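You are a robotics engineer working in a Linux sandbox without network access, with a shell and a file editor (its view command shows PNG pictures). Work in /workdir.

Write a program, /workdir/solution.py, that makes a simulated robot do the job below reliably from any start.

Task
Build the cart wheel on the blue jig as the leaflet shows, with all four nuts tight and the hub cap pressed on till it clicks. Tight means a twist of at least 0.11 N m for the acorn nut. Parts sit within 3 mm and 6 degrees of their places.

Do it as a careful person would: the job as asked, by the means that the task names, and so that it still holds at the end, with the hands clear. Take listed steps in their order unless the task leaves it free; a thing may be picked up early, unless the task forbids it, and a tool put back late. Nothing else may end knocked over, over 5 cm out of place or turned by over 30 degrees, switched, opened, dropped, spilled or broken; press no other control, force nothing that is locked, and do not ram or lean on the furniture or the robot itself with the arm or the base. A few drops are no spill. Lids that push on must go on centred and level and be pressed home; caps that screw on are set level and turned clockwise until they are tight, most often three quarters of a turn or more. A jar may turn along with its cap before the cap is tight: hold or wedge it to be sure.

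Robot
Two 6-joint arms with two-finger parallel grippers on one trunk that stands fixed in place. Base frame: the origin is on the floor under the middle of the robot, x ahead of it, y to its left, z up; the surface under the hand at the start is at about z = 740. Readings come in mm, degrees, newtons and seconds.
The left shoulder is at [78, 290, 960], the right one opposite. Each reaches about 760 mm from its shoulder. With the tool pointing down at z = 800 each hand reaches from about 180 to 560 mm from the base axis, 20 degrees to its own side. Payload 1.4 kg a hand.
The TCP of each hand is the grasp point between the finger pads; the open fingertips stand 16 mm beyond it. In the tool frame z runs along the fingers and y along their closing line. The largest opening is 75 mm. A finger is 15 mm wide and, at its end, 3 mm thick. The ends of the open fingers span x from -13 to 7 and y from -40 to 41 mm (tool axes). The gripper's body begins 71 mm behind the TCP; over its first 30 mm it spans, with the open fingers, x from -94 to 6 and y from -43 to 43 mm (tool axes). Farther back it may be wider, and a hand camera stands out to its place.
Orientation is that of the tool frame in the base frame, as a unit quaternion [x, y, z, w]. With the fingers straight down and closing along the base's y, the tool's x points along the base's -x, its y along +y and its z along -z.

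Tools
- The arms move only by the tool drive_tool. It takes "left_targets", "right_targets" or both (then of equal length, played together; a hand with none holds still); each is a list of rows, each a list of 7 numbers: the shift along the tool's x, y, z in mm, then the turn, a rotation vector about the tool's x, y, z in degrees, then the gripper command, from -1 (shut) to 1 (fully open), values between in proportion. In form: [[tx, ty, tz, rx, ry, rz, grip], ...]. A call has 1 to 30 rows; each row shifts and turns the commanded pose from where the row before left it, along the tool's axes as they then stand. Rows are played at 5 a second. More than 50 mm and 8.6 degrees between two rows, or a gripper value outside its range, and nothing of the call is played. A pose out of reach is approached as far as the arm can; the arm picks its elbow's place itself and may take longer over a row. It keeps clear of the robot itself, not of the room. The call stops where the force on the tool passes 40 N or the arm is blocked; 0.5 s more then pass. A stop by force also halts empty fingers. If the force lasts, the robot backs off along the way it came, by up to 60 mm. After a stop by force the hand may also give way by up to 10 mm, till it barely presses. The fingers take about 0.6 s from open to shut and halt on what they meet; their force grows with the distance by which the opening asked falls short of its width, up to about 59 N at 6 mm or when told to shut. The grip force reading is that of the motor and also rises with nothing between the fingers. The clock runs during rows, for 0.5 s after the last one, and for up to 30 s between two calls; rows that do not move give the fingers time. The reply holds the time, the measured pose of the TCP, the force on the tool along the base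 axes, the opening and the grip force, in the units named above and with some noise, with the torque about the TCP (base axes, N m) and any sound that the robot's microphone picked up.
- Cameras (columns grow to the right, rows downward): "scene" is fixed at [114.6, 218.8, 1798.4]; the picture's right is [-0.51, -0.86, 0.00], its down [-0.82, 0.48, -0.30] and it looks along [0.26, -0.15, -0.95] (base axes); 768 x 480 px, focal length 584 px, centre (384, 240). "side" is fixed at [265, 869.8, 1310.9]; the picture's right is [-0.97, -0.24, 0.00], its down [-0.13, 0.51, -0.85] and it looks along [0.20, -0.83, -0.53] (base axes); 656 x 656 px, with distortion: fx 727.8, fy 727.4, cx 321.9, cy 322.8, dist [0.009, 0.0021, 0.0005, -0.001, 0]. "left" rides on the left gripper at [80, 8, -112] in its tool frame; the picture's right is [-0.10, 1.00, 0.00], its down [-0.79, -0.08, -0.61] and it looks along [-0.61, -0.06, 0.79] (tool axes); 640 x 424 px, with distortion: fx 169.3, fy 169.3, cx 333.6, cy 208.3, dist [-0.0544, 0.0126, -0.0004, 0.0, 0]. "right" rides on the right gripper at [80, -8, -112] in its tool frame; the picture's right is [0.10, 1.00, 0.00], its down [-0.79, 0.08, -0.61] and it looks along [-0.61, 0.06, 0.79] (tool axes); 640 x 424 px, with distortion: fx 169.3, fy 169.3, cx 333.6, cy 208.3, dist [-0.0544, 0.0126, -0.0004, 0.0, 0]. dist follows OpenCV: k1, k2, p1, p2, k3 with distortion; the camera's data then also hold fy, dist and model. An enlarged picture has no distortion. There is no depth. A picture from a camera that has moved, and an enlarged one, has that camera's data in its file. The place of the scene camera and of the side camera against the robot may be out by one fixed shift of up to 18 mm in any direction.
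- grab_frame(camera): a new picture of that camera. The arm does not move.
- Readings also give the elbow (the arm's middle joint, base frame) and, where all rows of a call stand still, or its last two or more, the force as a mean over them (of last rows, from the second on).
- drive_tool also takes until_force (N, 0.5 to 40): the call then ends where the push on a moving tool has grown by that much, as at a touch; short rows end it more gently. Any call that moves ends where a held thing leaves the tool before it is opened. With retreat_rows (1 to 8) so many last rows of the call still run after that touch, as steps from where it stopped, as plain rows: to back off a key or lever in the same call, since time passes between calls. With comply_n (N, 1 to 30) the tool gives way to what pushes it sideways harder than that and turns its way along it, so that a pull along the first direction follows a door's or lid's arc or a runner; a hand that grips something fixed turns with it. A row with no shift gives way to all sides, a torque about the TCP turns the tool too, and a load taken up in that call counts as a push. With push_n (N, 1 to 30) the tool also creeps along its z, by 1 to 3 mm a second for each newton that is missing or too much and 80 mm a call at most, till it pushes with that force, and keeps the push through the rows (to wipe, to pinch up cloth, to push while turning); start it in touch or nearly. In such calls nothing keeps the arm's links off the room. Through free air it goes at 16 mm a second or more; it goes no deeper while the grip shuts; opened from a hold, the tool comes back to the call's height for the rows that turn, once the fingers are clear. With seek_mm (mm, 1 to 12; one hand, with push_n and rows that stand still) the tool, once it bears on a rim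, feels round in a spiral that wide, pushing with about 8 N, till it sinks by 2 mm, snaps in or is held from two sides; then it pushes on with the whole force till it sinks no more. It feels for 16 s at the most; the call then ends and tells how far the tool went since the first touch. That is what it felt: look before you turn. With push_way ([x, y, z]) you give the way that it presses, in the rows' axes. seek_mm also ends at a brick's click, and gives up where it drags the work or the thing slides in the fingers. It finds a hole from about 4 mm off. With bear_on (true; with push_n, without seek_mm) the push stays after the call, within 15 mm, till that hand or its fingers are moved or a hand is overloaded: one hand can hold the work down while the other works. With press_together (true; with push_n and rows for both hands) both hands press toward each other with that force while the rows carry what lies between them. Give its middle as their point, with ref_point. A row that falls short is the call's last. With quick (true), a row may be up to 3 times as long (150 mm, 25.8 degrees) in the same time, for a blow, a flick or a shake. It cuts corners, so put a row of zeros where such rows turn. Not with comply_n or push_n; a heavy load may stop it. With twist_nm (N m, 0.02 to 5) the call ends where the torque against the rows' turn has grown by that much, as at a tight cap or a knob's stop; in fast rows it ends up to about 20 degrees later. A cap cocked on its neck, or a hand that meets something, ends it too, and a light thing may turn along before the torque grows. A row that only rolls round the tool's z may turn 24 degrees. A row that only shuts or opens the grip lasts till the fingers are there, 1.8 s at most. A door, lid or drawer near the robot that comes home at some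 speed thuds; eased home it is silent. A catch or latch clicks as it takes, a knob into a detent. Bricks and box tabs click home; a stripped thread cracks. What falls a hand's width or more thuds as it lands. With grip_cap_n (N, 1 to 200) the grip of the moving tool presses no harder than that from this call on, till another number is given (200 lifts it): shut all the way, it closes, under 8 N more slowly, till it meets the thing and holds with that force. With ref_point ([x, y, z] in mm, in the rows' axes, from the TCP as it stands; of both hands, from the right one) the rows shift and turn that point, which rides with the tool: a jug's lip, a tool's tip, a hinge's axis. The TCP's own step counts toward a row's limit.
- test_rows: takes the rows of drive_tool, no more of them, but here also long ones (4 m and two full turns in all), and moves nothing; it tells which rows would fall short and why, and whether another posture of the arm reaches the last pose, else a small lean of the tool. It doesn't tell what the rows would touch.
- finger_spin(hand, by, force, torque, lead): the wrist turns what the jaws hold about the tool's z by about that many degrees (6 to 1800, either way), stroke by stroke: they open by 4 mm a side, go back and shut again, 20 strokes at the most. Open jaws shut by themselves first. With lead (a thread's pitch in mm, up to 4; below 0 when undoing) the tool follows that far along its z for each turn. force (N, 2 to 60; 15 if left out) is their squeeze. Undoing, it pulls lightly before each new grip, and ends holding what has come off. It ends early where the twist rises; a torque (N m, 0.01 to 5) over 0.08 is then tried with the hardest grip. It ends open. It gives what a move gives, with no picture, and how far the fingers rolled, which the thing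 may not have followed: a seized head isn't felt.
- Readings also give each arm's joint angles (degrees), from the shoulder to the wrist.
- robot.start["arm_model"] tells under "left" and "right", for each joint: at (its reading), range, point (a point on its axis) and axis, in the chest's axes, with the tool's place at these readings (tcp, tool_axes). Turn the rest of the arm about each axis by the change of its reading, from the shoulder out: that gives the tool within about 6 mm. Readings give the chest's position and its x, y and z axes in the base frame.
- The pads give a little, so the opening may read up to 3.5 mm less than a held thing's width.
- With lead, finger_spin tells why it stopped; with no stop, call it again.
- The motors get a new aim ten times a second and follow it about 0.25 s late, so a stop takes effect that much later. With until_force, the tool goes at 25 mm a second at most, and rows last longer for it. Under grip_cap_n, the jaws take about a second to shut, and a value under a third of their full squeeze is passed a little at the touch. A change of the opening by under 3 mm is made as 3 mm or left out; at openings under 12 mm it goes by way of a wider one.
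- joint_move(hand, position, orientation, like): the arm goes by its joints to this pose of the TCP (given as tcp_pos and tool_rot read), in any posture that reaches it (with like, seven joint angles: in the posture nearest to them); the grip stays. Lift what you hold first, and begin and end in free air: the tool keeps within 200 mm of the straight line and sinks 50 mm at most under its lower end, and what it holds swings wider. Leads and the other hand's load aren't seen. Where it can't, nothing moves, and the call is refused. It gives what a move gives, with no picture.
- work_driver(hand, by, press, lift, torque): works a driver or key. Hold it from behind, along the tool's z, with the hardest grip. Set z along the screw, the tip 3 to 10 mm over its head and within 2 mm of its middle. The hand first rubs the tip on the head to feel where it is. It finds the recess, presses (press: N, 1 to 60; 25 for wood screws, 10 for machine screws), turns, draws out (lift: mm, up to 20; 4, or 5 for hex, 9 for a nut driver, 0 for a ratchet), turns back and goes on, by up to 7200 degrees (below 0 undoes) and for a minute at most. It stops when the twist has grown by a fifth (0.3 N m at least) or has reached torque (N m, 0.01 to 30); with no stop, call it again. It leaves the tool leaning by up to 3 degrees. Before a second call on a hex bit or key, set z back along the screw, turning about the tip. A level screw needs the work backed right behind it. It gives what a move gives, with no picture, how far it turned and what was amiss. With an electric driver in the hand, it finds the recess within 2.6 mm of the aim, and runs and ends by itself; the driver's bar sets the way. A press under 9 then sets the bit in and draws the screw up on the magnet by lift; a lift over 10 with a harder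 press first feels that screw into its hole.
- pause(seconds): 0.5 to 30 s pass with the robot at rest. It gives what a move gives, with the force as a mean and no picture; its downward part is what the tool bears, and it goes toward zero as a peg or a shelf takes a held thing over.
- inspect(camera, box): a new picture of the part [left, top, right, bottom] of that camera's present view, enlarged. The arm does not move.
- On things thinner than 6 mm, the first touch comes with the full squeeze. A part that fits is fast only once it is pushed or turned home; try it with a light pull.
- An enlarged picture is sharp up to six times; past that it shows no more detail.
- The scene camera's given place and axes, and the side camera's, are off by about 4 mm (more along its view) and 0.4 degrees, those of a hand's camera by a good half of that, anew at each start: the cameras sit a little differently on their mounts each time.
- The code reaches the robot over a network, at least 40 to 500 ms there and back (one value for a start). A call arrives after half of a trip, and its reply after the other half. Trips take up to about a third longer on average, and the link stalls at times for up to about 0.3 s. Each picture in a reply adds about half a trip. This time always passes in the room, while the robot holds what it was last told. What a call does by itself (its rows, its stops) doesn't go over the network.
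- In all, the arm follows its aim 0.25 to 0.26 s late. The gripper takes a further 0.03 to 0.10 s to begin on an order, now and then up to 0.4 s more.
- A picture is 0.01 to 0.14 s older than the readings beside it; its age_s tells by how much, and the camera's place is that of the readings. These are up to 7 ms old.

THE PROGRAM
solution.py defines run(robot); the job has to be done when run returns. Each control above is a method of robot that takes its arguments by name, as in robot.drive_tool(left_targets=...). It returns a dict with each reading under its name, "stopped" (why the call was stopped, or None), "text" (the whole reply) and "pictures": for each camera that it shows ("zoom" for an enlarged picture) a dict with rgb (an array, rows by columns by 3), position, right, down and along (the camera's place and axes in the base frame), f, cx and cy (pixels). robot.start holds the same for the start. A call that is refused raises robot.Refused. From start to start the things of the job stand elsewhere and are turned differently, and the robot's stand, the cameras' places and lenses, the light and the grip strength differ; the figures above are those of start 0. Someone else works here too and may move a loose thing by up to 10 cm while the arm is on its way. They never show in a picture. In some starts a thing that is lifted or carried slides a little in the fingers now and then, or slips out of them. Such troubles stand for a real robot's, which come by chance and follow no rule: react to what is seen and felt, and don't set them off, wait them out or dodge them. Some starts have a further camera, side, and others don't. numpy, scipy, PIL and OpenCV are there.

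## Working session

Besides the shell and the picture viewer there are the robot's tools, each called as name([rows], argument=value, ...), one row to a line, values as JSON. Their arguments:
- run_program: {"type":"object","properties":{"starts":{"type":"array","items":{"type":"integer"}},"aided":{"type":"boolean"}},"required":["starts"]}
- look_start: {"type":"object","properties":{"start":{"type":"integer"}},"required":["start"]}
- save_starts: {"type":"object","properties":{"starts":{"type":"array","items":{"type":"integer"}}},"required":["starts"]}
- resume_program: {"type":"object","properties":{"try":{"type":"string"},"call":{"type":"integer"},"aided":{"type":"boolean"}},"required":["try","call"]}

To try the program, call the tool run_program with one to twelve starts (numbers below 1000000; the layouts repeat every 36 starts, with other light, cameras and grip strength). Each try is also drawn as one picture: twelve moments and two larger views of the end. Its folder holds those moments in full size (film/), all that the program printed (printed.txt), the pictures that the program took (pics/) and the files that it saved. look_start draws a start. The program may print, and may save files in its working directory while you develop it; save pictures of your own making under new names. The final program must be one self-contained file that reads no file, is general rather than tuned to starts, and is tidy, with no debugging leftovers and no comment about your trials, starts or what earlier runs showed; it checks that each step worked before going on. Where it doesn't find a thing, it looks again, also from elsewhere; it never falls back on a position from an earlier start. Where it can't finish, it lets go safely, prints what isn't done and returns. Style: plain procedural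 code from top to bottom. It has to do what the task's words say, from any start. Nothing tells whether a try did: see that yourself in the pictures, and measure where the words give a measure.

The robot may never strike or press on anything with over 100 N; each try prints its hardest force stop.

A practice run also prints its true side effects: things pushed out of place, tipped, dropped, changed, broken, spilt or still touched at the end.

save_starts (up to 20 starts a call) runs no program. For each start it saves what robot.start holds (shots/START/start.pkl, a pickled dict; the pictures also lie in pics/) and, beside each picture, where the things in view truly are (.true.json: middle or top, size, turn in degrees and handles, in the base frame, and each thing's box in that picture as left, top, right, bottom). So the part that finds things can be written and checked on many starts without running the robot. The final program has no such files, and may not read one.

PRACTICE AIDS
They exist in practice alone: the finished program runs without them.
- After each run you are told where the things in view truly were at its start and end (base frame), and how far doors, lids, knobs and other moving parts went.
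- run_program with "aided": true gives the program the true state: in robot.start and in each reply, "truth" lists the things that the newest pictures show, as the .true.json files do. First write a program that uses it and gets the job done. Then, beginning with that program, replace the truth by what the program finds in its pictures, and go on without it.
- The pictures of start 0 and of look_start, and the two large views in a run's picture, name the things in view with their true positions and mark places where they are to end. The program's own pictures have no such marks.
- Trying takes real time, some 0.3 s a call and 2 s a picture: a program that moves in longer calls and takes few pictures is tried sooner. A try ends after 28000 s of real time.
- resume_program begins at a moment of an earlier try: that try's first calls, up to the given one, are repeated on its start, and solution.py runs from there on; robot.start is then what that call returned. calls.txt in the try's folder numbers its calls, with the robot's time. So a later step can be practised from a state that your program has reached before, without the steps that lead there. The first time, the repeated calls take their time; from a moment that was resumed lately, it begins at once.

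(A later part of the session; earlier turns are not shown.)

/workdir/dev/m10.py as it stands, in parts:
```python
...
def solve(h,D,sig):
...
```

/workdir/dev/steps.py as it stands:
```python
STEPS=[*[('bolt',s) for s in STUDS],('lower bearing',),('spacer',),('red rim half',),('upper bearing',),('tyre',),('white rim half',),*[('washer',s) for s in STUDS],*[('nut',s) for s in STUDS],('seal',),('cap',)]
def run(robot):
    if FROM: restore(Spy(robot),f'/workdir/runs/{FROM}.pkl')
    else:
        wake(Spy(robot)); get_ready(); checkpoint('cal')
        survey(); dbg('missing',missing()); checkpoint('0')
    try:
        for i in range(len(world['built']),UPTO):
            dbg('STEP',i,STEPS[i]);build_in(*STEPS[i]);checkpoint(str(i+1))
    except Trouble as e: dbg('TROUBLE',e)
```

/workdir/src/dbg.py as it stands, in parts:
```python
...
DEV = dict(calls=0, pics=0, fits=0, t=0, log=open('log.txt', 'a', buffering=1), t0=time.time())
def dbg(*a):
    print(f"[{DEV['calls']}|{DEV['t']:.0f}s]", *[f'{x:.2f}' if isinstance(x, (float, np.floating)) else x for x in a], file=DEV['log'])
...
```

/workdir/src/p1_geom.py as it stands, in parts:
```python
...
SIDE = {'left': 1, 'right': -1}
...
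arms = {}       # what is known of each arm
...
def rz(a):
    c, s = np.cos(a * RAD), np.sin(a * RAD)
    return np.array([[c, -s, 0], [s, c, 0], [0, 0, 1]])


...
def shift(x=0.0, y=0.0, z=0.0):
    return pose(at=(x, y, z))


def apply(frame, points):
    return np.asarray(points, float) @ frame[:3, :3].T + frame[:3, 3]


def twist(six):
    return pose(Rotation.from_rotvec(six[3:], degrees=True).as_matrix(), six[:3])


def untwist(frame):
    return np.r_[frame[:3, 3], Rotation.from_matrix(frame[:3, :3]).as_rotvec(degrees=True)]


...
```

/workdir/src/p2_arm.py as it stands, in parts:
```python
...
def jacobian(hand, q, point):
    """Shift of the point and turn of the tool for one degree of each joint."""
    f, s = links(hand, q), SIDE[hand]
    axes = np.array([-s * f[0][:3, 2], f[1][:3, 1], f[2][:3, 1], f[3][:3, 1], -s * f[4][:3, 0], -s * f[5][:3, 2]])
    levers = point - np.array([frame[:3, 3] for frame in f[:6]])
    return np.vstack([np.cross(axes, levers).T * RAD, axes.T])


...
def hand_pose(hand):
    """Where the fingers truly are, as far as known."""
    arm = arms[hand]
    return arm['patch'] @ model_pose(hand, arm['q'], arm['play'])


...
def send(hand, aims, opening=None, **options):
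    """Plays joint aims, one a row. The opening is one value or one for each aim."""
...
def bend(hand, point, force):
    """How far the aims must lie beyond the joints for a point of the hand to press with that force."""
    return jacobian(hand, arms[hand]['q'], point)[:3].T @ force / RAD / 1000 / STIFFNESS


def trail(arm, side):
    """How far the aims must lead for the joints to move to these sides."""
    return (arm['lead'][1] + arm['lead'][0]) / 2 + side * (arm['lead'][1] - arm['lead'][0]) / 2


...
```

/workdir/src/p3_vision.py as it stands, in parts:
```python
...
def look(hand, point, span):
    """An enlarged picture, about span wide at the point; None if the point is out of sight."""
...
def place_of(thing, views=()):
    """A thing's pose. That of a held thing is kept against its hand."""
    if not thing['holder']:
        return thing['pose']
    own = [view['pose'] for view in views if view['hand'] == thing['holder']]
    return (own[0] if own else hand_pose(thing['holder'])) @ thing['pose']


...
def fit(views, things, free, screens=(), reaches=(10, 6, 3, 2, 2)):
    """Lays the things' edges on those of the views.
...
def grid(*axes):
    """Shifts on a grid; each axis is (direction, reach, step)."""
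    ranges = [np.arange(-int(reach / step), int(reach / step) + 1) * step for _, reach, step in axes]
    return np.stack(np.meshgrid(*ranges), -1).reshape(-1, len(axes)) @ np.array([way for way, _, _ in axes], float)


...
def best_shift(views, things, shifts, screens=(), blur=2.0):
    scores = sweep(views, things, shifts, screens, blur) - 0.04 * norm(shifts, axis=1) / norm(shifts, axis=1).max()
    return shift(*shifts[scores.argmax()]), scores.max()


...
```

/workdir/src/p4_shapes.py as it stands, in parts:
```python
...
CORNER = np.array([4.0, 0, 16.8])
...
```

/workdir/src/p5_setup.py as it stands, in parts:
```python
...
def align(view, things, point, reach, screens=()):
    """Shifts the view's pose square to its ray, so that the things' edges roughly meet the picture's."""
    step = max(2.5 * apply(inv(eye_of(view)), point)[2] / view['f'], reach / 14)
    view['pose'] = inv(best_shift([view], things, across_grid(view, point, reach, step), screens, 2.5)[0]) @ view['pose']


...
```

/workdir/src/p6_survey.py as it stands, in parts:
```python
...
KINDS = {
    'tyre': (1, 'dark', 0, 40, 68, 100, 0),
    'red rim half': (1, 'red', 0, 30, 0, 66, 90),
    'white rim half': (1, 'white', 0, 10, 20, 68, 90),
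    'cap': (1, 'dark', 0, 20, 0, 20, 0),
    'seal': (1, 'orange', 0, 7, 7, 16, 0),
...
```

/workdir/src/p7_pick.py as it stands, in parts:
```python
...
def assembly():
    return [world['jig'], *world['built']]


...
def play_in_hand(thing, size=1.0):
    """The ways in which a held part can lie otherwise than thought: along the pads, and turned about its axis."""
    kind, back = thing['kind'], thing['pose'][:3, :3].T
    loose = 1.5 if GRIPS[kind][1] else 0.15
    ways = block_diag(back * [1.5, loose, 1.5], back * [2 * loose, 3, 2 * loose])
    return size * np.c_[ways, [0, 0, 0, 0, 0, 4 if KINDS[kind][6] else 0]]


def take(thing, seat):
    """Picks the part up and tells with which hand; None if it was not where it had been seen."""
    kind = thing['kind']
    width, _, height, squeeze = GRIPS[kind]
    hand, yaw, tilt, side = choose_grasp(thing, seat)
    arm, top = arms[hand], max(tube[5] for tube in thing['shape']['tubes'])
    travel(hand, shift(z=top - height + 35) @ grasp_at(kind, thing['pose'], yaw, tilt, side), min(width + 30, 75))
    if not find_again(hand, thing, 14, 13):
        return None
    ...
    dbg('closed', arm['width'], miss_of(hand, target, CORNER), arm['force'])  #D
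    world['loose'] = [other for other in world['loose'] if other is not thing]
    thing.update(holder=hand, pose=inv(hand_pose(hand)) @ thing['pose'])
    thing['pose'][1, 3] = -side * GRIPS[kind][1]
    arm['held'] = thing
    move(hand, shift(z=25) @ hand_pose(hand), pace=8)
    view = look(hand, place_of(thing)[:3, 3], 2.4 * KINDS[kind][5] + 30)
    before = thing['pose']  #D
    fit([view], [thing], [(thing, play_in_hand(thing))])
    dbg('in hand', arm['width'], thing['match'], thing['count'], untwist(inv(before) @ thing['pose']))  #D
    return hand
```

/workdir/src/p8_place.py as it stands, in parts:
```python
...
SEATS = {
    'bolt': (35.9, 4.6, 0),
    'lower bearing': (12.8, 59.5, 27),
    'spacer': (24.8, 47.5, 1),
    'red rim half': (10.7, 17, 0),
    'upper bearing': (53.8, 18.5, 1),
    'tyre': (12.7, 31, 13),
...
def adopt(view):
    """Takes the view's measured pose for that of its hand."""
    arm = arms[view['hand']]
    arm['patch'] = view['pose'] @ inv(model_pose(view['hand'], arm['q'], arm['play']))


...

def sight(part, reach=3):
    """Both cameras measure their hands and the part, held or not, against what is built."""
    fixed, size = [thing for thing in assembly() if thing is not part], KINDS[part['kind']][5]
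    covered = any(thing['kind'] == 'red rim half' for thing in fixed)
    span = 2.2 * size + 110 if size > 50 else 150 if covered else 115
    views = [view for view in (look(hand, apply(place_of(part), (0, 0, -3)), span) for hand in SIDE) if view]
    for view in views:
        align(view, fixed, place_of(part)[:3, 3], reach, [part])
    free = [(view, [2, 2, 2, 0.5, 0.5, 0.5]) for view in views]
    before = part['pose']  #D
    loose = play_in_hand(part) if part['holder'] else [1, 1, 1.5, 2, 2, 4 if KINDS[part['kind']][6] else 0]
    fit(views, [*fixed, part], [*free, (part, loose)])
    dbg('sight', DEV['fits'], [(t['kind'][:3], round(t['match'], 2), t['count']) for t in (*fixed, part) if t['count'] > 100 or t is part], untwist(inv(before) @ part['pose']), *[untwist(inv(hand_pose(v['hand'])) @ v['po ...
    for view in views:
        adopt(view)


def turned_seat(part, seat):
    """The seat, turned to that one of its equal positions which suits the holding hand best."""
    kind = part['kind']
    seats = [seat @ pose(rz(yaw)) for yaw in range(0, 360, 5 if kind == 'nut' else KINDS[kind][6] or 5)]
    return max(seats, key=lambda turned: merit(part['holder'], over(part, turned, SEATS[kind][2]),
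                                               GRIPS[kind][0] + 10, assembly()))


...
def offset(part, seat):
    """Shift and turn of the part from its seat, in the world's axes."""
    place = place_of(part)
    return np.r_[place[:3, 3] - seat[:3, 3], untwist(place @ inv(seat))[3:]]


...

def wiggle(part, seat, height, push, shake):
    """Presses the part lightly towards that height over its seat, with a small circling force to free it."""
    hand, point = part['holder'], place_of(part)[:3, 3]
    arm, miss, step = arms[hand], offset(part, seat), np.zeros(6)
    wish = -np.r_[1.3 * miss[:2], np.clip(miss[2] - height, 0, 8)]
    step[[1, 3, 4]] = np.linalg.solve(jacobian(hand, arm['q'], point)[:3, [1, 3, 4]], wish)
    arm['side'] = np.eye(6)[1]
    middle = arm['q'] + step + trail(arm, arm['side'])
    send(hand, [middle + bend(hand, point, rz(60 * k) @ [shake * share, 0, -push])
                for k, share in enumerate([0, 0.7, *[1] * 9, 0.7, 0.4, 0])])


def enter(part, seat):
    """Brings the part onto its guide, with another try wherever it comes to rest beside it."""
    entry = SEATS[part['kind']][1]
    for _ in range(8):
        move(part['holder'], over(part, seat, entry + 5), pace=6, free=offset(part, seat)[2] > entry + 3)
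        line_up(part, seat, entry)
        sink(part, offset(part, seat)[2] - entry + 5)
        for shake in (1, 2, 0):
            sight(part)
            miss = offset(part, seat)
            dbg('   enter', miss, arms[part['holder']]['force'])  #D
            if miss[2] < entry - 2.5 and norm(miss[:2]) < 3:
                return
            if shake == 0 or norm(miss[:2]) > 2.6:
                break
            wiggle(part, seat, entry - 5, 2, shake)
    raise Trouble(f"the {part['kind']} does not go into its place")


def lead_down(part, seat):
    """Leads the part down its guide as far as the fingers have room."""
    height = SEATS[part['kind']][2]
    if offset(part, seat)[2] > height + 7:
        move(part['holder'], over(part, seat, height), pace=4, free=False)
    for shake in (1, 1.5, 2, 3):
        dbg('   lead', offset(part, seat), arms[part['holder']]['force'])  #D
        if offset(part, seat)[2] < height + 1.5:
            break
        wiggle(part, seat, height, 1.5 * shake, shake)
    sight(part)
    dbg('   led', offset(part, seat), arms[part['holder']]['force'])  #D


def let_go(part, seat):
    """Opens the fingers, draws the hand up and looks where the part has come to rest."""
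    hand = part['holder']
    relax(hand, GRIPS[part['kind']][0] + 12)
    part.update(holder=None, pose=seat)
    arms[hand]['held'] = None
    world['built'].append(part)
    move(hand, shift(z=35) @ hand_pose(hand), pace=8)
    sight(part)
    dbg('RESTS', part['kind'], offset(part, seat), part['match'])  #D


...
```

```bash
cd /workdir && python - <<'E'
p='src/p8_place.py';s=open(p).read()
s=s.replace("'lower bearing': (12.8, 59.5, 27)","'lower bearing': (12.8, 59.5, 0)").replace("'spacer': (24.8, 47.5, 1)","'spacer': (24.8, 47.5, 0)").replace("'upper bearing': (53.8, 18.5, 1)","'upper bearing': (53.8, 18.5, 0)")
a=s.index("def sight(");b=s.index("def turned_seat")
s=s[:a]+'''def sight(part, reach=3):
    """Both cameras measure their hands and the part, held or not, against what is built."""
    fixed, size = [thing for thing in assembly() if thing is not part], KINDS[part['kind']][5]
    covered = any(thing['kind'] == 'red rim half' for thing in fixed)
    span = 2.2 * size + 110 if size > 50 else 150 if covered else 115
    views = [view for view in (look(hand, apply(place_of(part), (0, 0, -3)), span) for hand in SIDE) if view]
    for view in views:
        align(view, fixed, place_of(part)[:3, 3], reach, [part])
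    fit(views, fixed, [(view, [2, 2, 2, 0.5, 0.5, 0.5]) for view in views], [part])
    before = part['pose']  #D
    was = [hand_pose(v['hand']) for v in views]  #D
    for view in views:
        adopt(view)
    found = measure_part(views, part, fixed)
    dbg('sight', DEV['fits'], [(t['kind'][:3], round(t['match'], 2), t['count']) for t in (*fixed, part) if t['count'] > 100 or t is part], untwist(inv(before) @ part['pose']), *[untwist(inv(w) @ v['pose'])[:3] for w, v in zip(was, views)])  #D
    return found


'''+s[b:]
a=s.index("def wiggle(");b=s.index("def enter(")
s=s[:a]+'''def wiggle(part, seat, height, push, shake, turns=2):
    """Presses the part towards that height over its seat, with a small circling force to free it."""
    hand, point = part['holder'], place_of(part)[:3, 3]
    arm, miss, step = arms[hand], offset(part, seat), np.zeros(6)
    wish = -np.r_[1.3 * miss[:2], np.clip(miss[2] - height, 0, 10), miss[3:]]
    rows = jacobian(hand, arm['q'], point)
    if push > 2 or turns == 1:
        step = np.linalg.solve(rows, wish * [0.3, 0.3, 1, 0.5, 0.5, 0])
    else:
        step[[1, 3, 4]] = np.linalg.solve(rows[:3, [1, 3, 4]], wish[:3])
    arm['side'] = np.eye(6)[1] + np.clip(step, -1, 1) * [0, 0, 1, 0, 0, 0]
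    middle = arm['q'] + step + trail(arm, arm['side'])
    send(hand, [middle + bend(hand, point, rz(60 * k) @ [shake * share, 0, -push])
                for k, share in enumerate([0, 0.7, *[1] * (6 * turns - 3), 0.7, 0.4, 0])])


'''+s[b:]
a=s.index("def lead_down(");b=s.index("def let_go(")
s=s[:a]+'''def lead_down(part, seat):
    """Leads the part down its guide as far as the fingers have room, pressing harder while it sticks."""
    height, push = SEATS[part['kind']][2], 1
    while push < 34:
        before = offset(part, seat)[2]
        if before < height + 0.8:
            sight(part)
            before = offset(part, seat)[2]
            if before < height + 0.8:
                return
        wiggle(part, seat, height - 2, push, 1, 1)
        dbg('   lead', push, offset(part, seat), arms[part['holder']]['force'])  #D
        if before - offset(part, seat)[2] < 4:
            push += 3
    sight(part)
    dbg('   led', offset(part, seat), arms[part['holder']]['force'])  #D


'''+s[b:]
open(p,'w').write(s)
p='src/p7_pick.py';s=open(p).read()
s=s.replace('''def take(thing, seat):''','''def measure_part(views, part, screens=()):
    """Measures a held or built-in part: where it was, and failing that farther round and tilted."""
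    start, hand = part['pose'], part['holder']
    place = place_of(part, views)
    axes = (place @ inv(start))[:3, [0, 2]].T if hand else np.eye(3)
    pivot = apply(inv(start), CORNER * [0, 0, 0.7]) if hand else np.zeros(3)
    spread = play_in_hand(part) if hand else [1, 1, 1.5, 2, 2, 4 if KINDS[part['kind']][6] else 0]
    tries = []
    for reach, tilts in ((2.4, [0]), (9, [0, 4, -4, 8, -8, 14, -14, 22, -22] if hand else [0])):
        shifts, trials = grid(*((way, reach, reach / (6 if reach < 3 else 15)) for way in axes)), []
        for tilt in tilts:
            part['pose'] = start @ shift(*pivot) @ twist(np.r_[0, 0, 0, start[1, :3] * tilt]) @ shift(*-pivot)
            step_by, score = best_shift(views, [part], shifts, screens)
            trials.append((score - abs(tilt) / 400, start @ inv(place) @ step_by @ place_of(part, views)))
        part['pose'] = max(trials, key=lambda trial: trial[0])[1]
        fit(views, [part], [(part, spread)], screens, reaches=(6, 4, 3, 2, 2))
        tries.append((part['match'], part['pose']))
        if part['match'] > 0.55:
            break
    part['match'], best = max(tries, key=lambda trial: trial[0])
    part['pose'] = best if part['match'] > 0.4 else start
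    return part['match'] > 0.4


def take(thing, seat):''')
s=s.replace("    fit([view], [thing], [(thing, play_in_hand(thing))])\n","    measure_part([view], thing)\n")
open(p,'w').write(s)
E
./st 8 017_start8/state_4
```

```text
call 244
```

resume_program(try="017_start8", call=244)

```text
start 8: the program ran to its end; ended at 555 s after 178 calls; force stops 0; side effects: none; picture: runs/019_start8/film.png
truly, at the start (base frame, mm): 
truly, at the end (base frame, mm): red rim half middle [510.0, 25.0, 778.0], turned -92.0 degrees; white rim half middle [596.0, -221.0, 748.0], turned -83.0 degrees; ribbed cart tire middle [462.0, 265.0, 761.0], turned -84.0 degrees; flanged bearing middle [510.0, 25.0, 760.0], turned -143.0 degrees; flanged bearing middle [510.0, 25.0, 806.0], turned -39.0 degrees; brass spacer middle [510.0, 25.0, 780.0], turned -120.0 degrees; orange dust seal middle [355.0, -344.0, 744.0], turned -58.0 degrees; rim bolt middle [538.0, 53.0, 788.0], turned -30.0 degrees; yellow zinc washer middle [654.0, 331.0, 758.0], turned -98.0 degrees; rim bolt middle [482.0, 53.0, 788.0], turned -90.0 degrees; yellow zinc washer middle [648.0, 290.0, 758.0], turned -98.0 degrees; rim bolt middle [538.0, -4.0, 788.0], turned -90.0 degrees; yellow zinc washer middle [642.0, 248.0, 758.0], turned -98.0 degrees; rim bolt middle [481.0, -3.0, 788.0], turned -90.0 degrees; yellow zinc washer middle [636.0, 206.0, 758.0], turned -98.0 degrees; acorn nut middle [411.0, -379.0, 751.0], turned 7.0 degrees
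```

```bash
cd /workdir && ./lg | grep -vE "sight|at grasp|closed" | cut -c1-130
```

```text
[244|0s] STEP 4 ('lower bearing',)
[244|0s] grasp lower bearing ((-7.973720018957285), 'left', (30), 24, 0)
[246|310s] find_again lower bearing 0.70 158 [1.47 2.37 -1.5 0.15 0.03 0.]
[246|310s] grasp lower bearing ((-7.900265829759735), 'left', (30), 24, 0)
[248|312s] find_again lower bearing 0.72 182 [0.43 0.09 0.91 0.27 -0.01 -0.]
[251|315s] find_again lower bearing 0.68 189 [0.06 -0.54 0.7 0.31 0.07 -0.]
[256|321s] in hand 26.40 0.70 157 [1.35 0.81 0.29 0.24 -0.44 0.]
[263|332s] line 1 4.53 [0.21 -0.53 0. -0.02 -0.4 -0.23]
[265|332s] line 0 3.92 [-0.5 -0.26 0. 0.09 -0.25 -0.26]
[268|335s] enter [-0.99 0.07 57.04 0.48 0.33 -0.3] [-2.6 1.6 1.3]
[271|339s] enter [-0.61 0.11 55.94 0.56 0.27 -0.26] [-2.5 1.7 3.8]
[272|342s] lead 1 [-0.15 -0.03 52.2 0.32 -0.04 -0.22] [2.6 -0.7 7.3]
[273|344s] lead 4 [-0.38 0.43 49.28 0.38 -0.13 -0.27] [1.2 -0.1 10.5]
[274|347s] lead 7 [-0.62 0.88 45.81 0.38 -0.25 -0.25] [-0.1 -0.7 12.3]
[275|349s] lead 10 [-0.54 1.33 39. 0.43 -0.37 -0.22] [-0.9 0.2 12.6]
[276|351s] lead 10 [-0.43 1.41 32.29 0.5 -0.35 -0.2] [-0.1 -1.2 13.]
[277|354s] lead 10 [-0.39 1.76 25.76 0.65 -0.3 -0.17] [-0.9 0.4 13.2]
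[278|356s] lead 10 [-0.68 1.79 18.45 0.65 -0.28 -0.15] [-0.9 0.3 12.1]
[279|358s] lead 10 [-0.43 1.6 10.49 0.71 -0.17 -0.21] [0. 0. 12.5]
[280|360s] lead 10 [-0.89 1.79 2.78 0.71 -0.13 -0.12] [0.5 -0.6 12.3]
[281|363s] lead 10 [-0.72 1.95 0.57 0.75 -0.11 -0.14] [0. -0.7 12.5]
[284|366s] lead 13 [0.32 0.85 -0.74 0.41 -0.27 -0.19] [-6.3 3.2 15.3]
[290|371s] RESTS lower bearing [-0. -0.31 0.42 1.19 -0.14 0.] 0.58
[290|371s] CHECKPOINT 5 real 93 cpu 4
[290|371s] STEP 5 ('spacer',)
[290|371s] grasp spacer ((-3.859671759263362), 'left', (20), 18, 0)
[292|378s] find_again spacer 0.90 124 [-1.49 0.69 -0.54 0.37 -0.14 -0.]
[292|378s] grasp spacer ((-3.900227495585795), 'left', (20), 18, 0)
[294|380s] find_again spacer 0.88 139 [1.8 0.27 1.11 0.39 -0.42 0.]
[297|384s] find_again spacer 0.92 152 [-0.57 0.11 -0.83 0.58 -0.3 0.]
[306|394s] in hand 17.50 0.90 110 [0.08 0.2 0.86 0.21 -0.66 0.]
[313|406s] line 1 0.30 [-0.17 0.58 -1.7 0.27 0.42 0.65]
[317|408s] line 2 0.65 [-0.55 0.38 -1.35 0.39 0.52 0.52]
[321|412s] line 2 0.73 [-0.9 0.13 -1.27 0.22 0.62 3.56]
[323|412s] line 0 0.75 [-0.6 -0.08 -1.25 0.14 0.43 3.56]
[326|414s] enter [-0.85 0.22 44.4 0.27 0.48 3.49] [-4.1 3.9 -0.3]
[327|417s] lead 1 [-1.62 0.81 31.51 0.36 0.45 3.5] [0.6 0.8 2.3]
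[328|420s] lead 1 [-1.34 0.51 17.87 0.3 0.34 3.5] [-1.4 0.8 0.9]
[329|422s] lead 1 [-1.48 0.42 3.89 0.35 0.34 3.5] [-2. 1.7 0.7]
[330|424s] lead 1 [-1.88 0.43 -0.31 0.4 0.37 3.56] [0.1 -0.2 6.1]
[336|429s] RESTS spacer [-0.48 0.41 -0.27 0.11 0.04 -0.] 0.81
[336|429s] CHECKPOINT 6 real 177 cpu 8
[336|429s] STEP 6 ('red rim half',)
[336|429s] grasp red rim half ((-1.8891854255907061), 'right', (15), 24, 0)
[338|433s] find_again red rim half 0.94 237 [-0.49 2.11 -0.36 0.07 0.17 -0.18]
[338|433s] grasp red rim half ((-1.8782907146826398), 'right', (15), 24, 0)
[340|437s] find_again red rim half 0.92 231 [0.89 1.57 1.61 -0.36 -0.17 0.05]
[343|440s] find_again red rim half 0.90 217 [-0.69 -0.82 -0.72 -0.33 -0.06 -0.05]
[348|446s] in hand 33.10 0.96 210 [-0.07 -0.13 0.09 -0.27 -0.07 0.12]
[357|461s] line 2 2.45 [-0.28 0.63 0. 0.53 -0.17 0.04]
[359|461s] line 0 0.92 [0.07 -0.44 -1.08 0.89 -0.37 0.07]
[362|464s] enter [-2.02 -1.95 9.85 0.5 0.16 0.13] [-5.9 -3.2 0.2]
[363|467s] lead 1 [-1.86 -1.11 8.91 0.53 0.12 0.17] [-1.5 -1.3 4.9]
[364|469s] lead 4 [-2.4 -1.11 7.4 0.52 0.24 0.23] [-7.7 -5.5 6.6]
[365|471s] lead 7 [-2.38 -0.15 7.15 0.55 0.26 0.2] [0. -1.2 11.6]
[366|474s] lead 10 [-3.53 0.58 6.22 0.58 0.44 0.32] [-3.3 -3.5 14.4]
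[367|476s] lead 13 [-4.09 1.3 5.53 0.64 0.58 0.37] [1.1 0.3 19.1]
[368|478s] lead 16 [-4.66 1.24 4.12 0.68 0.69 0.46] [-3. -3.9 19.1]
[369|480s] lead 19 [-4.89 2.36 -8.32 0.52 1.21 0.77] [2.1 0.9 20.5]
[375|486s] RESTS red rim half [0.01 -0.1 0.05 -0.12 -0.06 -2.04] 0.93
[375|486s] CHECKPOINT 7 real 262 cpu 14
[375|486s] STEP 7 ('upper bearing',)
[375|486s] grasp upper bearing ((-2.17851669242864), 'left', (20), 24, 0)
[377|491s] find_again upper bearing 0.95 248 [-0.22 -0.46 1.16 0.38 0.03 -0.]
[377|491s] grasp upper bearing ((-1.2848826058071015), 'left', (20), 24, 0)
[379|493s] find_again upper bearing 0.94 279 [0.94 -0.45 0.46 0.5 -0.04 0.]
[381|495s] find_again upper bearing 0.95 298 [-0.09 -0.07 -0.02 0.55 -0.04 -0.]
[386|501s] in hand 31.10 0.92 271 [0.41 0.1 0.12 0.4 -0.34 -0.]
[396|517s] line 3 5.59 [-0.38 -0.12 0. -0.39 -0.59 3.86]
[398|517s] line 0 5.01 [-0.4 0.7 0. -0.15 -0.4 3.72]
[401|520s] enter [-0.44 0.68 16.11 0.23 0.06 3.62] [-6.8 4.2 2.3]
[404|524s] enter [-0.32 0.57 16.01 0.3 -0.05 3.59] [-4.7 3.7 3.7]
[407|528s] enter [-0.15 0.46 15.52 0.45 -0.06 3.62] [-3. 1.7 3.5]
[408|531s] lead 1 [0.15 -0.08 13.12 0.27 -0.32 3.68] [2.2 -0.5 7.8]
[409|534s] lead 4 [0.07 0.43 9.63 0.31 -0.41 3.69] [-1.6 0.3 10.2]
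[410|536s] lead 7 [-0.27 0.97 8.69 0.43 -0.4 3.66] [-0.7 -0.3 13.2]
[411|538s] lead 10 [-0.25 1.43 4.02 0.7 -0.4 3.65] [-1.2 0.6 15.1]
[412|540s] lead 10 [-0.19 1.51 3.95 0.69 -0.43 3.63] [0.9 -0.9 17.7]
[413|543s] lead 13 [-0.46 1.99 3.46 0.83 -0.41 3.6] [-0.3 -0.4 19.]
[414|545s] lead 16 [-1.17 2.85 2.84 1.03 -0.31 3.56] [0.3 0.2 20.8]
[415|547s] lead 19 [-3.05 3.98 0.96 1.23 0.05 3.64] [-0.9 0.1 25.2]
[416|550s] lead 22 [-3.49 4.58 0.52 1.43 0.07 3.6] [-0.2 -0.7 27.3]
[422|555s] RESTS upper bearing [2.21 -0.77 3.81 -0.28 -1.26 -0.] 0.74
[422|555s] CHECKPOINT 8 real 373 cpu 18
```

```bash
cd /workdir && ls && wc -l src/*.py dev/steps.py && cat st lg build.sh && cat src/p1_geom.py src/p2_arm.py
```

```text
__pycache__
build.sh
dev
lg
pics
runs
sheet.py
shots
solution.py
src
st
start0
v
   41 src/dbg.py
   92 src/p1_geom.py
  246 src/p2_arm.py
  248 src/p3_vision.py
  129 src/p4_shapes.py
  169 src/p5_setup.py
  157 src/p6_survey.py
  148 src/p7_pick.py
  198 src/p8_place.py
   10 dev/steps.py
 1438 total
#!/bin/bash
# st UPTO [run/state] : builds the stepwise program; prints the call to resume from
cd /workdir; (echo "UPTO=$1; FROM='$2'"; cat dev/steps.py) > /tmp/e.py; ./build.sh /tmp/e.py
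[ -n "$2" ] && python -c "import pickle;print('call',pickle.load(open('runs/$2.pkl','rb'))[2])"; true
#!/bin/bash
# lg [run] : log of the newest (or given) run, squeezed
r=${1:-$(ls -t /workdir/runs | head -1)}; cat /workdir/runs/$r/log.txt | sed 's/  */ /g; s/\[ /[/g; s/ \]/]/g; s/np.float64//g; s/np.int64//g' | cut -c1-${W:-260}; tail -n 6 /workdir/runs/$r/printed.txt
#!/bin/bash
# build.sh [experiment.py]
cd /workdir; cat src/p[0-9]*.py src/dbg.py "$@" > solution.py; python -m py_compile solution.py
"""Builds the cart wheel on the blue jig. Lengths are in mm, angles in degrees, forces in N."""
import itertools

import cv2
import numpy as np
from numpy.linalg import inv, norm
from scipy.linalg import block_diag
from scipy.spatial import ConvexHull
from scipy.spatial.transform import Rotation

cv2.setNumThreads(1)

TABLE = 740.0
SIDE = {'left': 1, 'right': -1}
OTHER = {'left': 'right', 'right': 'left'}
RAD = np.pi / 180

world = {}      # the robot, the jig, the loose parts and the parts that are built in
arms = {}       # what is known of each arm


class Trouble(Exception):
    """A step that cannot be finished."""


# ---------------------------------------------------------------- geometry

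def rx(a):
    c, s = np.cos(a * RAD), np.sin(a * RAD)
    return np.array([[1, 0, 0], [0, c, -s], [0, s, c]])


def ry(a):
    c, s = np.cos(a * RAD), np.sin(a * RAD)
    return np.array([[c, 0, s], [0, 1, 0], [-s, 0, c]])


def rz(a):
    c, s = np.cos(a * RAD), np.sin(a * RAD)
    return np.array([[c, -s, 0], [s, c, 0], [0, 0, 1]])


def pose(rot=None, at=(0, 0, 0)):
    out = np.eye(4)
    out[:3, 3] = at
    if rot is not None:
        out[:3, :3] = rot
    return out


def shift(x=0.0, y=0.0, z=0.0):
    return pose(at=(x, y, z))


def apply(frame, points):
    return np.asarray(points, float) @ frame[:3, :3].T + frame[:3, 3]


def twist(six):
    return pose(Rotation.from_rotvec(six[3:], degrees=True).as_matrix(), six[:3])


def untwist(frame):
    return np.r_[frame[:3, 3], Rotation.from_matrix(frame[:3, :3]).as_rotvec(degrees=True)]


def unit(v):
    return v / (norm(v, axis=-1, keepdims=True) + 1e-12)


def wrap(angle, period=360.0):
    return (angle + period / 2) % period - period / 2


def yaw_of(frame):
    """Turn about the vertical, for upright parts and for hands whose closing line is level."""
    return np.arctan2(-frame[0, 1], frame[1, 1]) / RAD


def lean_of(frame):
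    return np.arccos(np.clip(frame[2, 2], -1, 1)) / RAD


def pointing(yaw, tilt):
    """Fingers down, their tips leaning by tilt towards the heading yaw."""
    return rz(yaw) @ ry(180 - tilt)


def blend(a, b, share):
    step = untwist(inv(a) @ b)
    return a @ twist(step * share)


# ---------------------------------------------------------------- the arms

LOWEST = np.array([-140, -80, 26, -83, 8, -110.0])
HIGHEST = np.array([165, 112, 168, 83, 172, 110.0])
FRICTION = np.array([0.5, 1.7, 0.9, 0.9, 0.7, 0.75])        # how far each joint trails its aim
SCATTER = np.array([0.1, 0.22, 0.3, 0.2, 0.16, 0.2])        # how well each joint makes a small step
STIFFNESS = np.array([80, 80, 80, 10, 10, 10.0]) * RAD      # N m for each degree
ERROR_SIZES = np.r_[30, 30, 6, 0.02, 0.02, 4, [3] * 6, [3] * 6, [0.2] * 6, [1.0] * 6]
MIDDLE = np.array([30, 45, 70, 40, 90, 0.0])


def links(hand, q):
    """The frames of the six joints and of the tool, as the motors read them."""
    s = SIDE[hand]
    steps = [pose(rz(-s * q[0]), (60, 300 * s, 960)), pose(ry(q[1]), (20, 0, 0)), pose(ry(q[2]), (0, 0, 264)),
             pose(ry(q[3]), (-60, 0, 245)), pose(rx(-s * (q[4] - 90)), (0, 0, 74)), pose(rz(-s * q[5])),
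             shift(44, 0, 166.3)]
    return list(itertools.accumulate(steps, np.matmul))


def jacobian(hand, q, point):
    """Shift of the point and turn of the tool for one degree of each joint."""
    f, s = links(hand, q), SIDE[hand]
    axes = np.array([-s * f[0][:3, 2], f[1][:3, 1], f[2][:3, 1], f[3][:3, 1], -s * f[4][:3, 0], -s * f[5][:3, 2]])
    levers = point - np.array([frame[:3, 3] for frame in f[:6]])
    return np.vstack([np.cross(axes, levers).T * RAD, axes.T])


def solve_joints(hand, tool):
    s, rot = SIDE[hand], tool[:3, :3]
    wrist = tool[:3, 3] - rot @ [44, 0, 166.3] - [60, 300 * s, 960]
    swing = np.arctan2(wrist[1], wrist[0]) / RAD
    rot = rz(-swing) @ rot
    pitch, side = np.arctan2(rot[0, 2], rot[2, 2]) / RAD % 360, -np.arcsin(rot[1, 2]) / RAD
    rot = rx(-side) @ ry(-pitch) @ rot
    out, up = norm(wrist[:2]) - 20 - 74 * np.sin(pitch * RAD), wrist[2] - 74 * np.cos(pitch * RAD)
    upper, fore = 264, np.hypot(60, 245)
    bend = np.arccos(np.clip((out ** 2 + up ** 2 - upper ** 2 - fore ** 2) / (2 * upper * fore), -1, 1))
    shoulder = (np.arctan2(out, up) - np.arctan2(fore * np.sin(bend), upper + fore * np.cos(bend))) / RAD
    elbow = (bend + np.arctan2(60, 245)) / RAD
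    roll = np.arctan2(rot[1, 0], rot[0, 0]) / RAD
    return np.array([-s * swing, shoulder, elbow, pitch - shoulder - elbow, 90 - s * side, -s * roll])


def error_terms(hand, q, play):
    """The arm's errors: of its foot, of its joints (zero, play, scale) and of its hand."""
    e = arms[hand]['errors']
    return twist(e[:6]), e[6:12] - e[18:24] * play + e[24:] * (q - MIDDLE) / 100, twist(e[12:18])


def model_pose(hand, q, play):
    foot, joints, palm = error_terms(hand, q, play)
    return foot @ links(hand, q + joints)[-1] @ palm


def hand_pose(hand):
    """Where the fingers truly are, as far as known."""
    arm = arms[hand]
    return arm['patch'] @ model_pose(hand, arm['q'], arm['play'])


def joints_for(hand, target):
    arm = arms[hand]
    foot, _, palm = error_terms(hand, MIDDLE, 0)
    q = solve_joints(hand, inv(arm['patch'] @ foot) @ target @ inv(palm))
    return q - error_terms(hand, q, arm['play'])[1]


def joint_room(hand, target):
    q = joints_for(hand, target)
    return min((q - LOWEST).min(), (HIGHEST - q).min())


def fit_errors(hand):
    """Fits the arm's errors to all poses that its camera has measured against the jig."""
    arm = arms[hand]
    spread = np.array([0.4, 0.4, 0.4, 0.12, 0.12, 0.12])
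    for _ in range(4):
        normal, right = np.diag(ERROR_SIZES ** -2.0), -arm['errors'] / ERROR_SIZES ** 2
        for q, play, seen in arm['sightings']:
            foot, joints, _ = error_terms(hand, q, play)
            here = model_pose(hand, q, play)
            miss = untwist(inv(here) @ world['jig']['pose'] @ seen) / spread
            local = np.kron(np.eye(2), here[:3, :3].T)
            by_foot = np.eye(6)
            by_foot[:3, 3:] = np.cross(np.eye(3), here[:3, 3] - foot[:3, 3]).T * RAD
            by_joint = (local @ np.kron(np.eye(2), foot[:3, :3])
                        @ jacobian(hand, q + joints, apply(inv(foot), here[:3, 3])))
            rows = np.hstack([local @ by_foot, by_joint, np.eye(6), -by_joint * play, by_joint * (q - MIDDLE) / 100])
            rows /= spread[:, None]
            weight = 1 / (1 + miss @ miss / 30)
            normal += weight * rows.T @ rows
            right += weight * rows.T @ miss
        arm['errors'] = arm['errors'] + np.linalg.solve(normal, right)


def read_tool(reply, hand):
    return pose(Rotation.from_quat(reply[hand + '_tool_rot']).as_matrix(), reply[hand + '_tcp_pos'])


def read_joints(reply, hand):
    """The joint readings, with their rounding made good from the tool's pose."""
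    q, tool = np.array(reply[hand + '_joint angles'])[[0, 1, 3, 4, 5, 6]], read_tool(reply, hand)
    here = links(hand, q)[-1]
    rows = jacobian(hand, q, here[:3, 3])
    miss = np.r_[tool[:3, 3] - here[:3, 3], untwist(tool @ inv(here))[3:]]
    return q + np.linalg.solve(rows.T @ rows + np.eye(6), rows.T @ miss)


def take_readings(reply):
    for hand, arm in arms.items():
        q = read_joints(reply, hand)
        arm['play'], arm['q'] = np.clip(arm['play'] + (q - arm['q']) / 0.17, -1, 1), q
        arm['width'] = reply[hand + '_grip_width']
        arm['force'] = np.array(reply[hand + '_wrist_force'])
        arm['moment'] = np.array(reply[hand + '_moment'])


def rows_between(a, b, opening):
    step = untwist(inv(a) @ b)
    n = int(max(norm(step[:3]) / 48, norm(step[3:]) / 8.3)) + 1
    stops = [blend(a, b, i / n) for i in range(n + 1)]
    return [[*map(float, untwist(inv(p) @ r)), float(opening / 37.5 - 1)] for p, r in zip(stops, stops[1:])]


def send(hand, aims, opening=None, **options):
    """Plays joint aims, one a row. The opening is one value or one for each aim."""
    arm = arms[hand]
    openings = np.broadcast_to(arm['opening'] if opening is None else opening, len(aims))
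    tools = [links(hand, q)[-1] for q in [arm['aim'], *aims]]
    rows = [row for a, b, o in zip(tools, tools[1:], openings) for row in rows_between(a, b, o)]
    arm['aim'], arm['opening'] = aims[-1], openings[-1]
    for first in range(0, len(rows), 30):
        reply = world['robot'].drive_tool(**{hand + '_targets': rows[first:first + 30]}, **options)
        take_readings(reply)
        if reply['stopped']:
            arm['aim'], arm['side'] = arm['q'], np.zeros(6)
            break
    return reply


def bend(hand, point, force):
    """How far the aims must lie beyond the joints for a point of the hand to press with that force."""
    return jacobian(hand, arms[hand]['q'], point)[:3].T @ force / RAD / 1000 / STIFFNESS


def trail(arm, side):
    """How far the aims must lead for the joints to move to these sides."""
    return (arm['lead'][1] + arm['lead'][0]) / 2 + side * (arm['lead'][1] - arm['lead'][0]) / 2


def learn_trail(arm, slid, rate):
    """Joints that have just slid to rest show how far they trail."""
    for j in np.flatnonzero(slid):
        way, side = int(arm['side'][j] > 0), arm['side'][j]
        found = np.clip(arm['aim'][j] - arm['q'][j], side * FRICTION[j] - 2.5, side * FRICTION[j] + 2.5)
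        arm['lead'][way, j] += rate * (found - arm['lead'][way, j])


def follow(hand, path, opening=None, extra=0.0, free=True, **options):
    """Takes the joints along a path, their aims leading by what friction takes, plus extra."""
    arm = arms[hand]
    aims, turned_at, run = [], arm['q'].copy(), np.zeros(6)
    for q, more in zip(path, np.broadcast_to(extra, (len(path), 6))):
        going = abs(q - turned_at) > 0.12
        side = np.where(going, np.sign(q - turned_at), arm['side'])
        run = run * (side == arm['side']) + going * abs(q - turned_at)
        arm['side'], turned_at = side, np.where(going, q, turned_at)
        aims.append(q + trail(arm, arm['side']) + more)
    reply = send(hand, aims, opening, **options)
    if free:
        learn_trail(arm, run > 0.7, 0.4)
    return reply


def eased(n):
    return (1 - np.cos(np.arange(1, n + 1) * np.pi / n)) / 2


def line_to(hand, start, end, pace):
    """Joint path of a straight, eased move; pace is the mean step of a row."""
    step = untwist(inv(start) @ end)
    n = int(max(norm(step[:3]) / pace, norm(step[3:]) / min(5, pace / 3))) + 2
    path = [joints_for(hand, blend(start, end, share)) for share in eased(n)]
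    return [np.clip(q, LOWEST - [0, 0, 8, 3, 3, 4], HIGHEST + 3) for q in path]


def move(hand, *targets, pace=25, opening=None, free=True):
    stops = [hand_pose(hand), *targets]
    path = [q for a, b in zip(stops, stops[1:]) for q in line_to(hand, a, b, pace)]
    return follow(hand, path + path[-1:], opening, free=free)


def miss_of(hand, target, point):
    """Shift of a point of the hand, and turn, that would bring the hand to the target."""
    here = hand_pose(hand)
    return np.r_[apply(target, point) - apply(here, point), untwist(target @ inv(here))[3:]]


def nudge(hand, miss, point, allowed):
    """One small correction, by those joints that promise to leave the least of the miss."""
    arm = arms[hand]
    rows = jacobian(hand, arm['q'], apply(hand_pose(hand), point)) / allowed[:, None]
    miss = miss / allowed
    best = (np.inf,)
    for chosen in itertools.product((False, True), repeat=6):
        chosen = np.array(chosen)
        if chosen.any():
            part = rows[:, chosen]
            step = np.linalg.solve(part.T @ part + 0.01 * np.eye(chosen.sum()), part.T @ miss)
            cost = norm(miss - part @ step) ** 2 + 0.5 * norm(part * SCATTER[chosen]) ** 2
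            if cost < best[0]:
                best = (cost, chosen, step)
    _, chosen, step = best
    before, goal = arm['q'], arm['q'].copy()
    goal[chosen] += step
    arm['side'][chosen] = np.sign(step)
    aim = goal + trail(arm, arm['side'] * chosen)
    send(hand, [aim, aim])
    arm['asked'] = goal - before  #D
    learn_trail(arm, chosen & ((abs(arm['q'] - before) > 0.22) | (abs(goal - before) > 0.45)), 0.4)


def settle(hand, target, point=(0, 0, 0), allowed=(1, 1, 1, 1.5, 1.5, 1.5), tries=6):
    """Corrects the hand's pose until each part of its miss is about within what is allowed."""
    allowed = np.array(allowed, float)
    for _ in range(tries):
        miss = miss_of(hand, target, point)
        if norm(miss / allowed) < 1.3:
            return True
        nudge(hand, miss, point, allowed)
    return norm(miss_of(hand, target, point) / allowed) < 1.3


def set_fingers(hand, opening, rows=3, **options):
    return send(hand, [arms[hand]['aim']] * rows, opening, **options)



def relax(hand, opening=None):
    """Takes the strain out of the joints, and then sets the fingers."""
    arm = arms[hand]
    arm['side'] = np.zeros(6)
    rest = arm['q'] + trail(arm, arm['side'])
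    send(hand, [rest] * 5, [arm['opening']] * 2 + [arm['opening'] if opening is None else opening] * 3)
```

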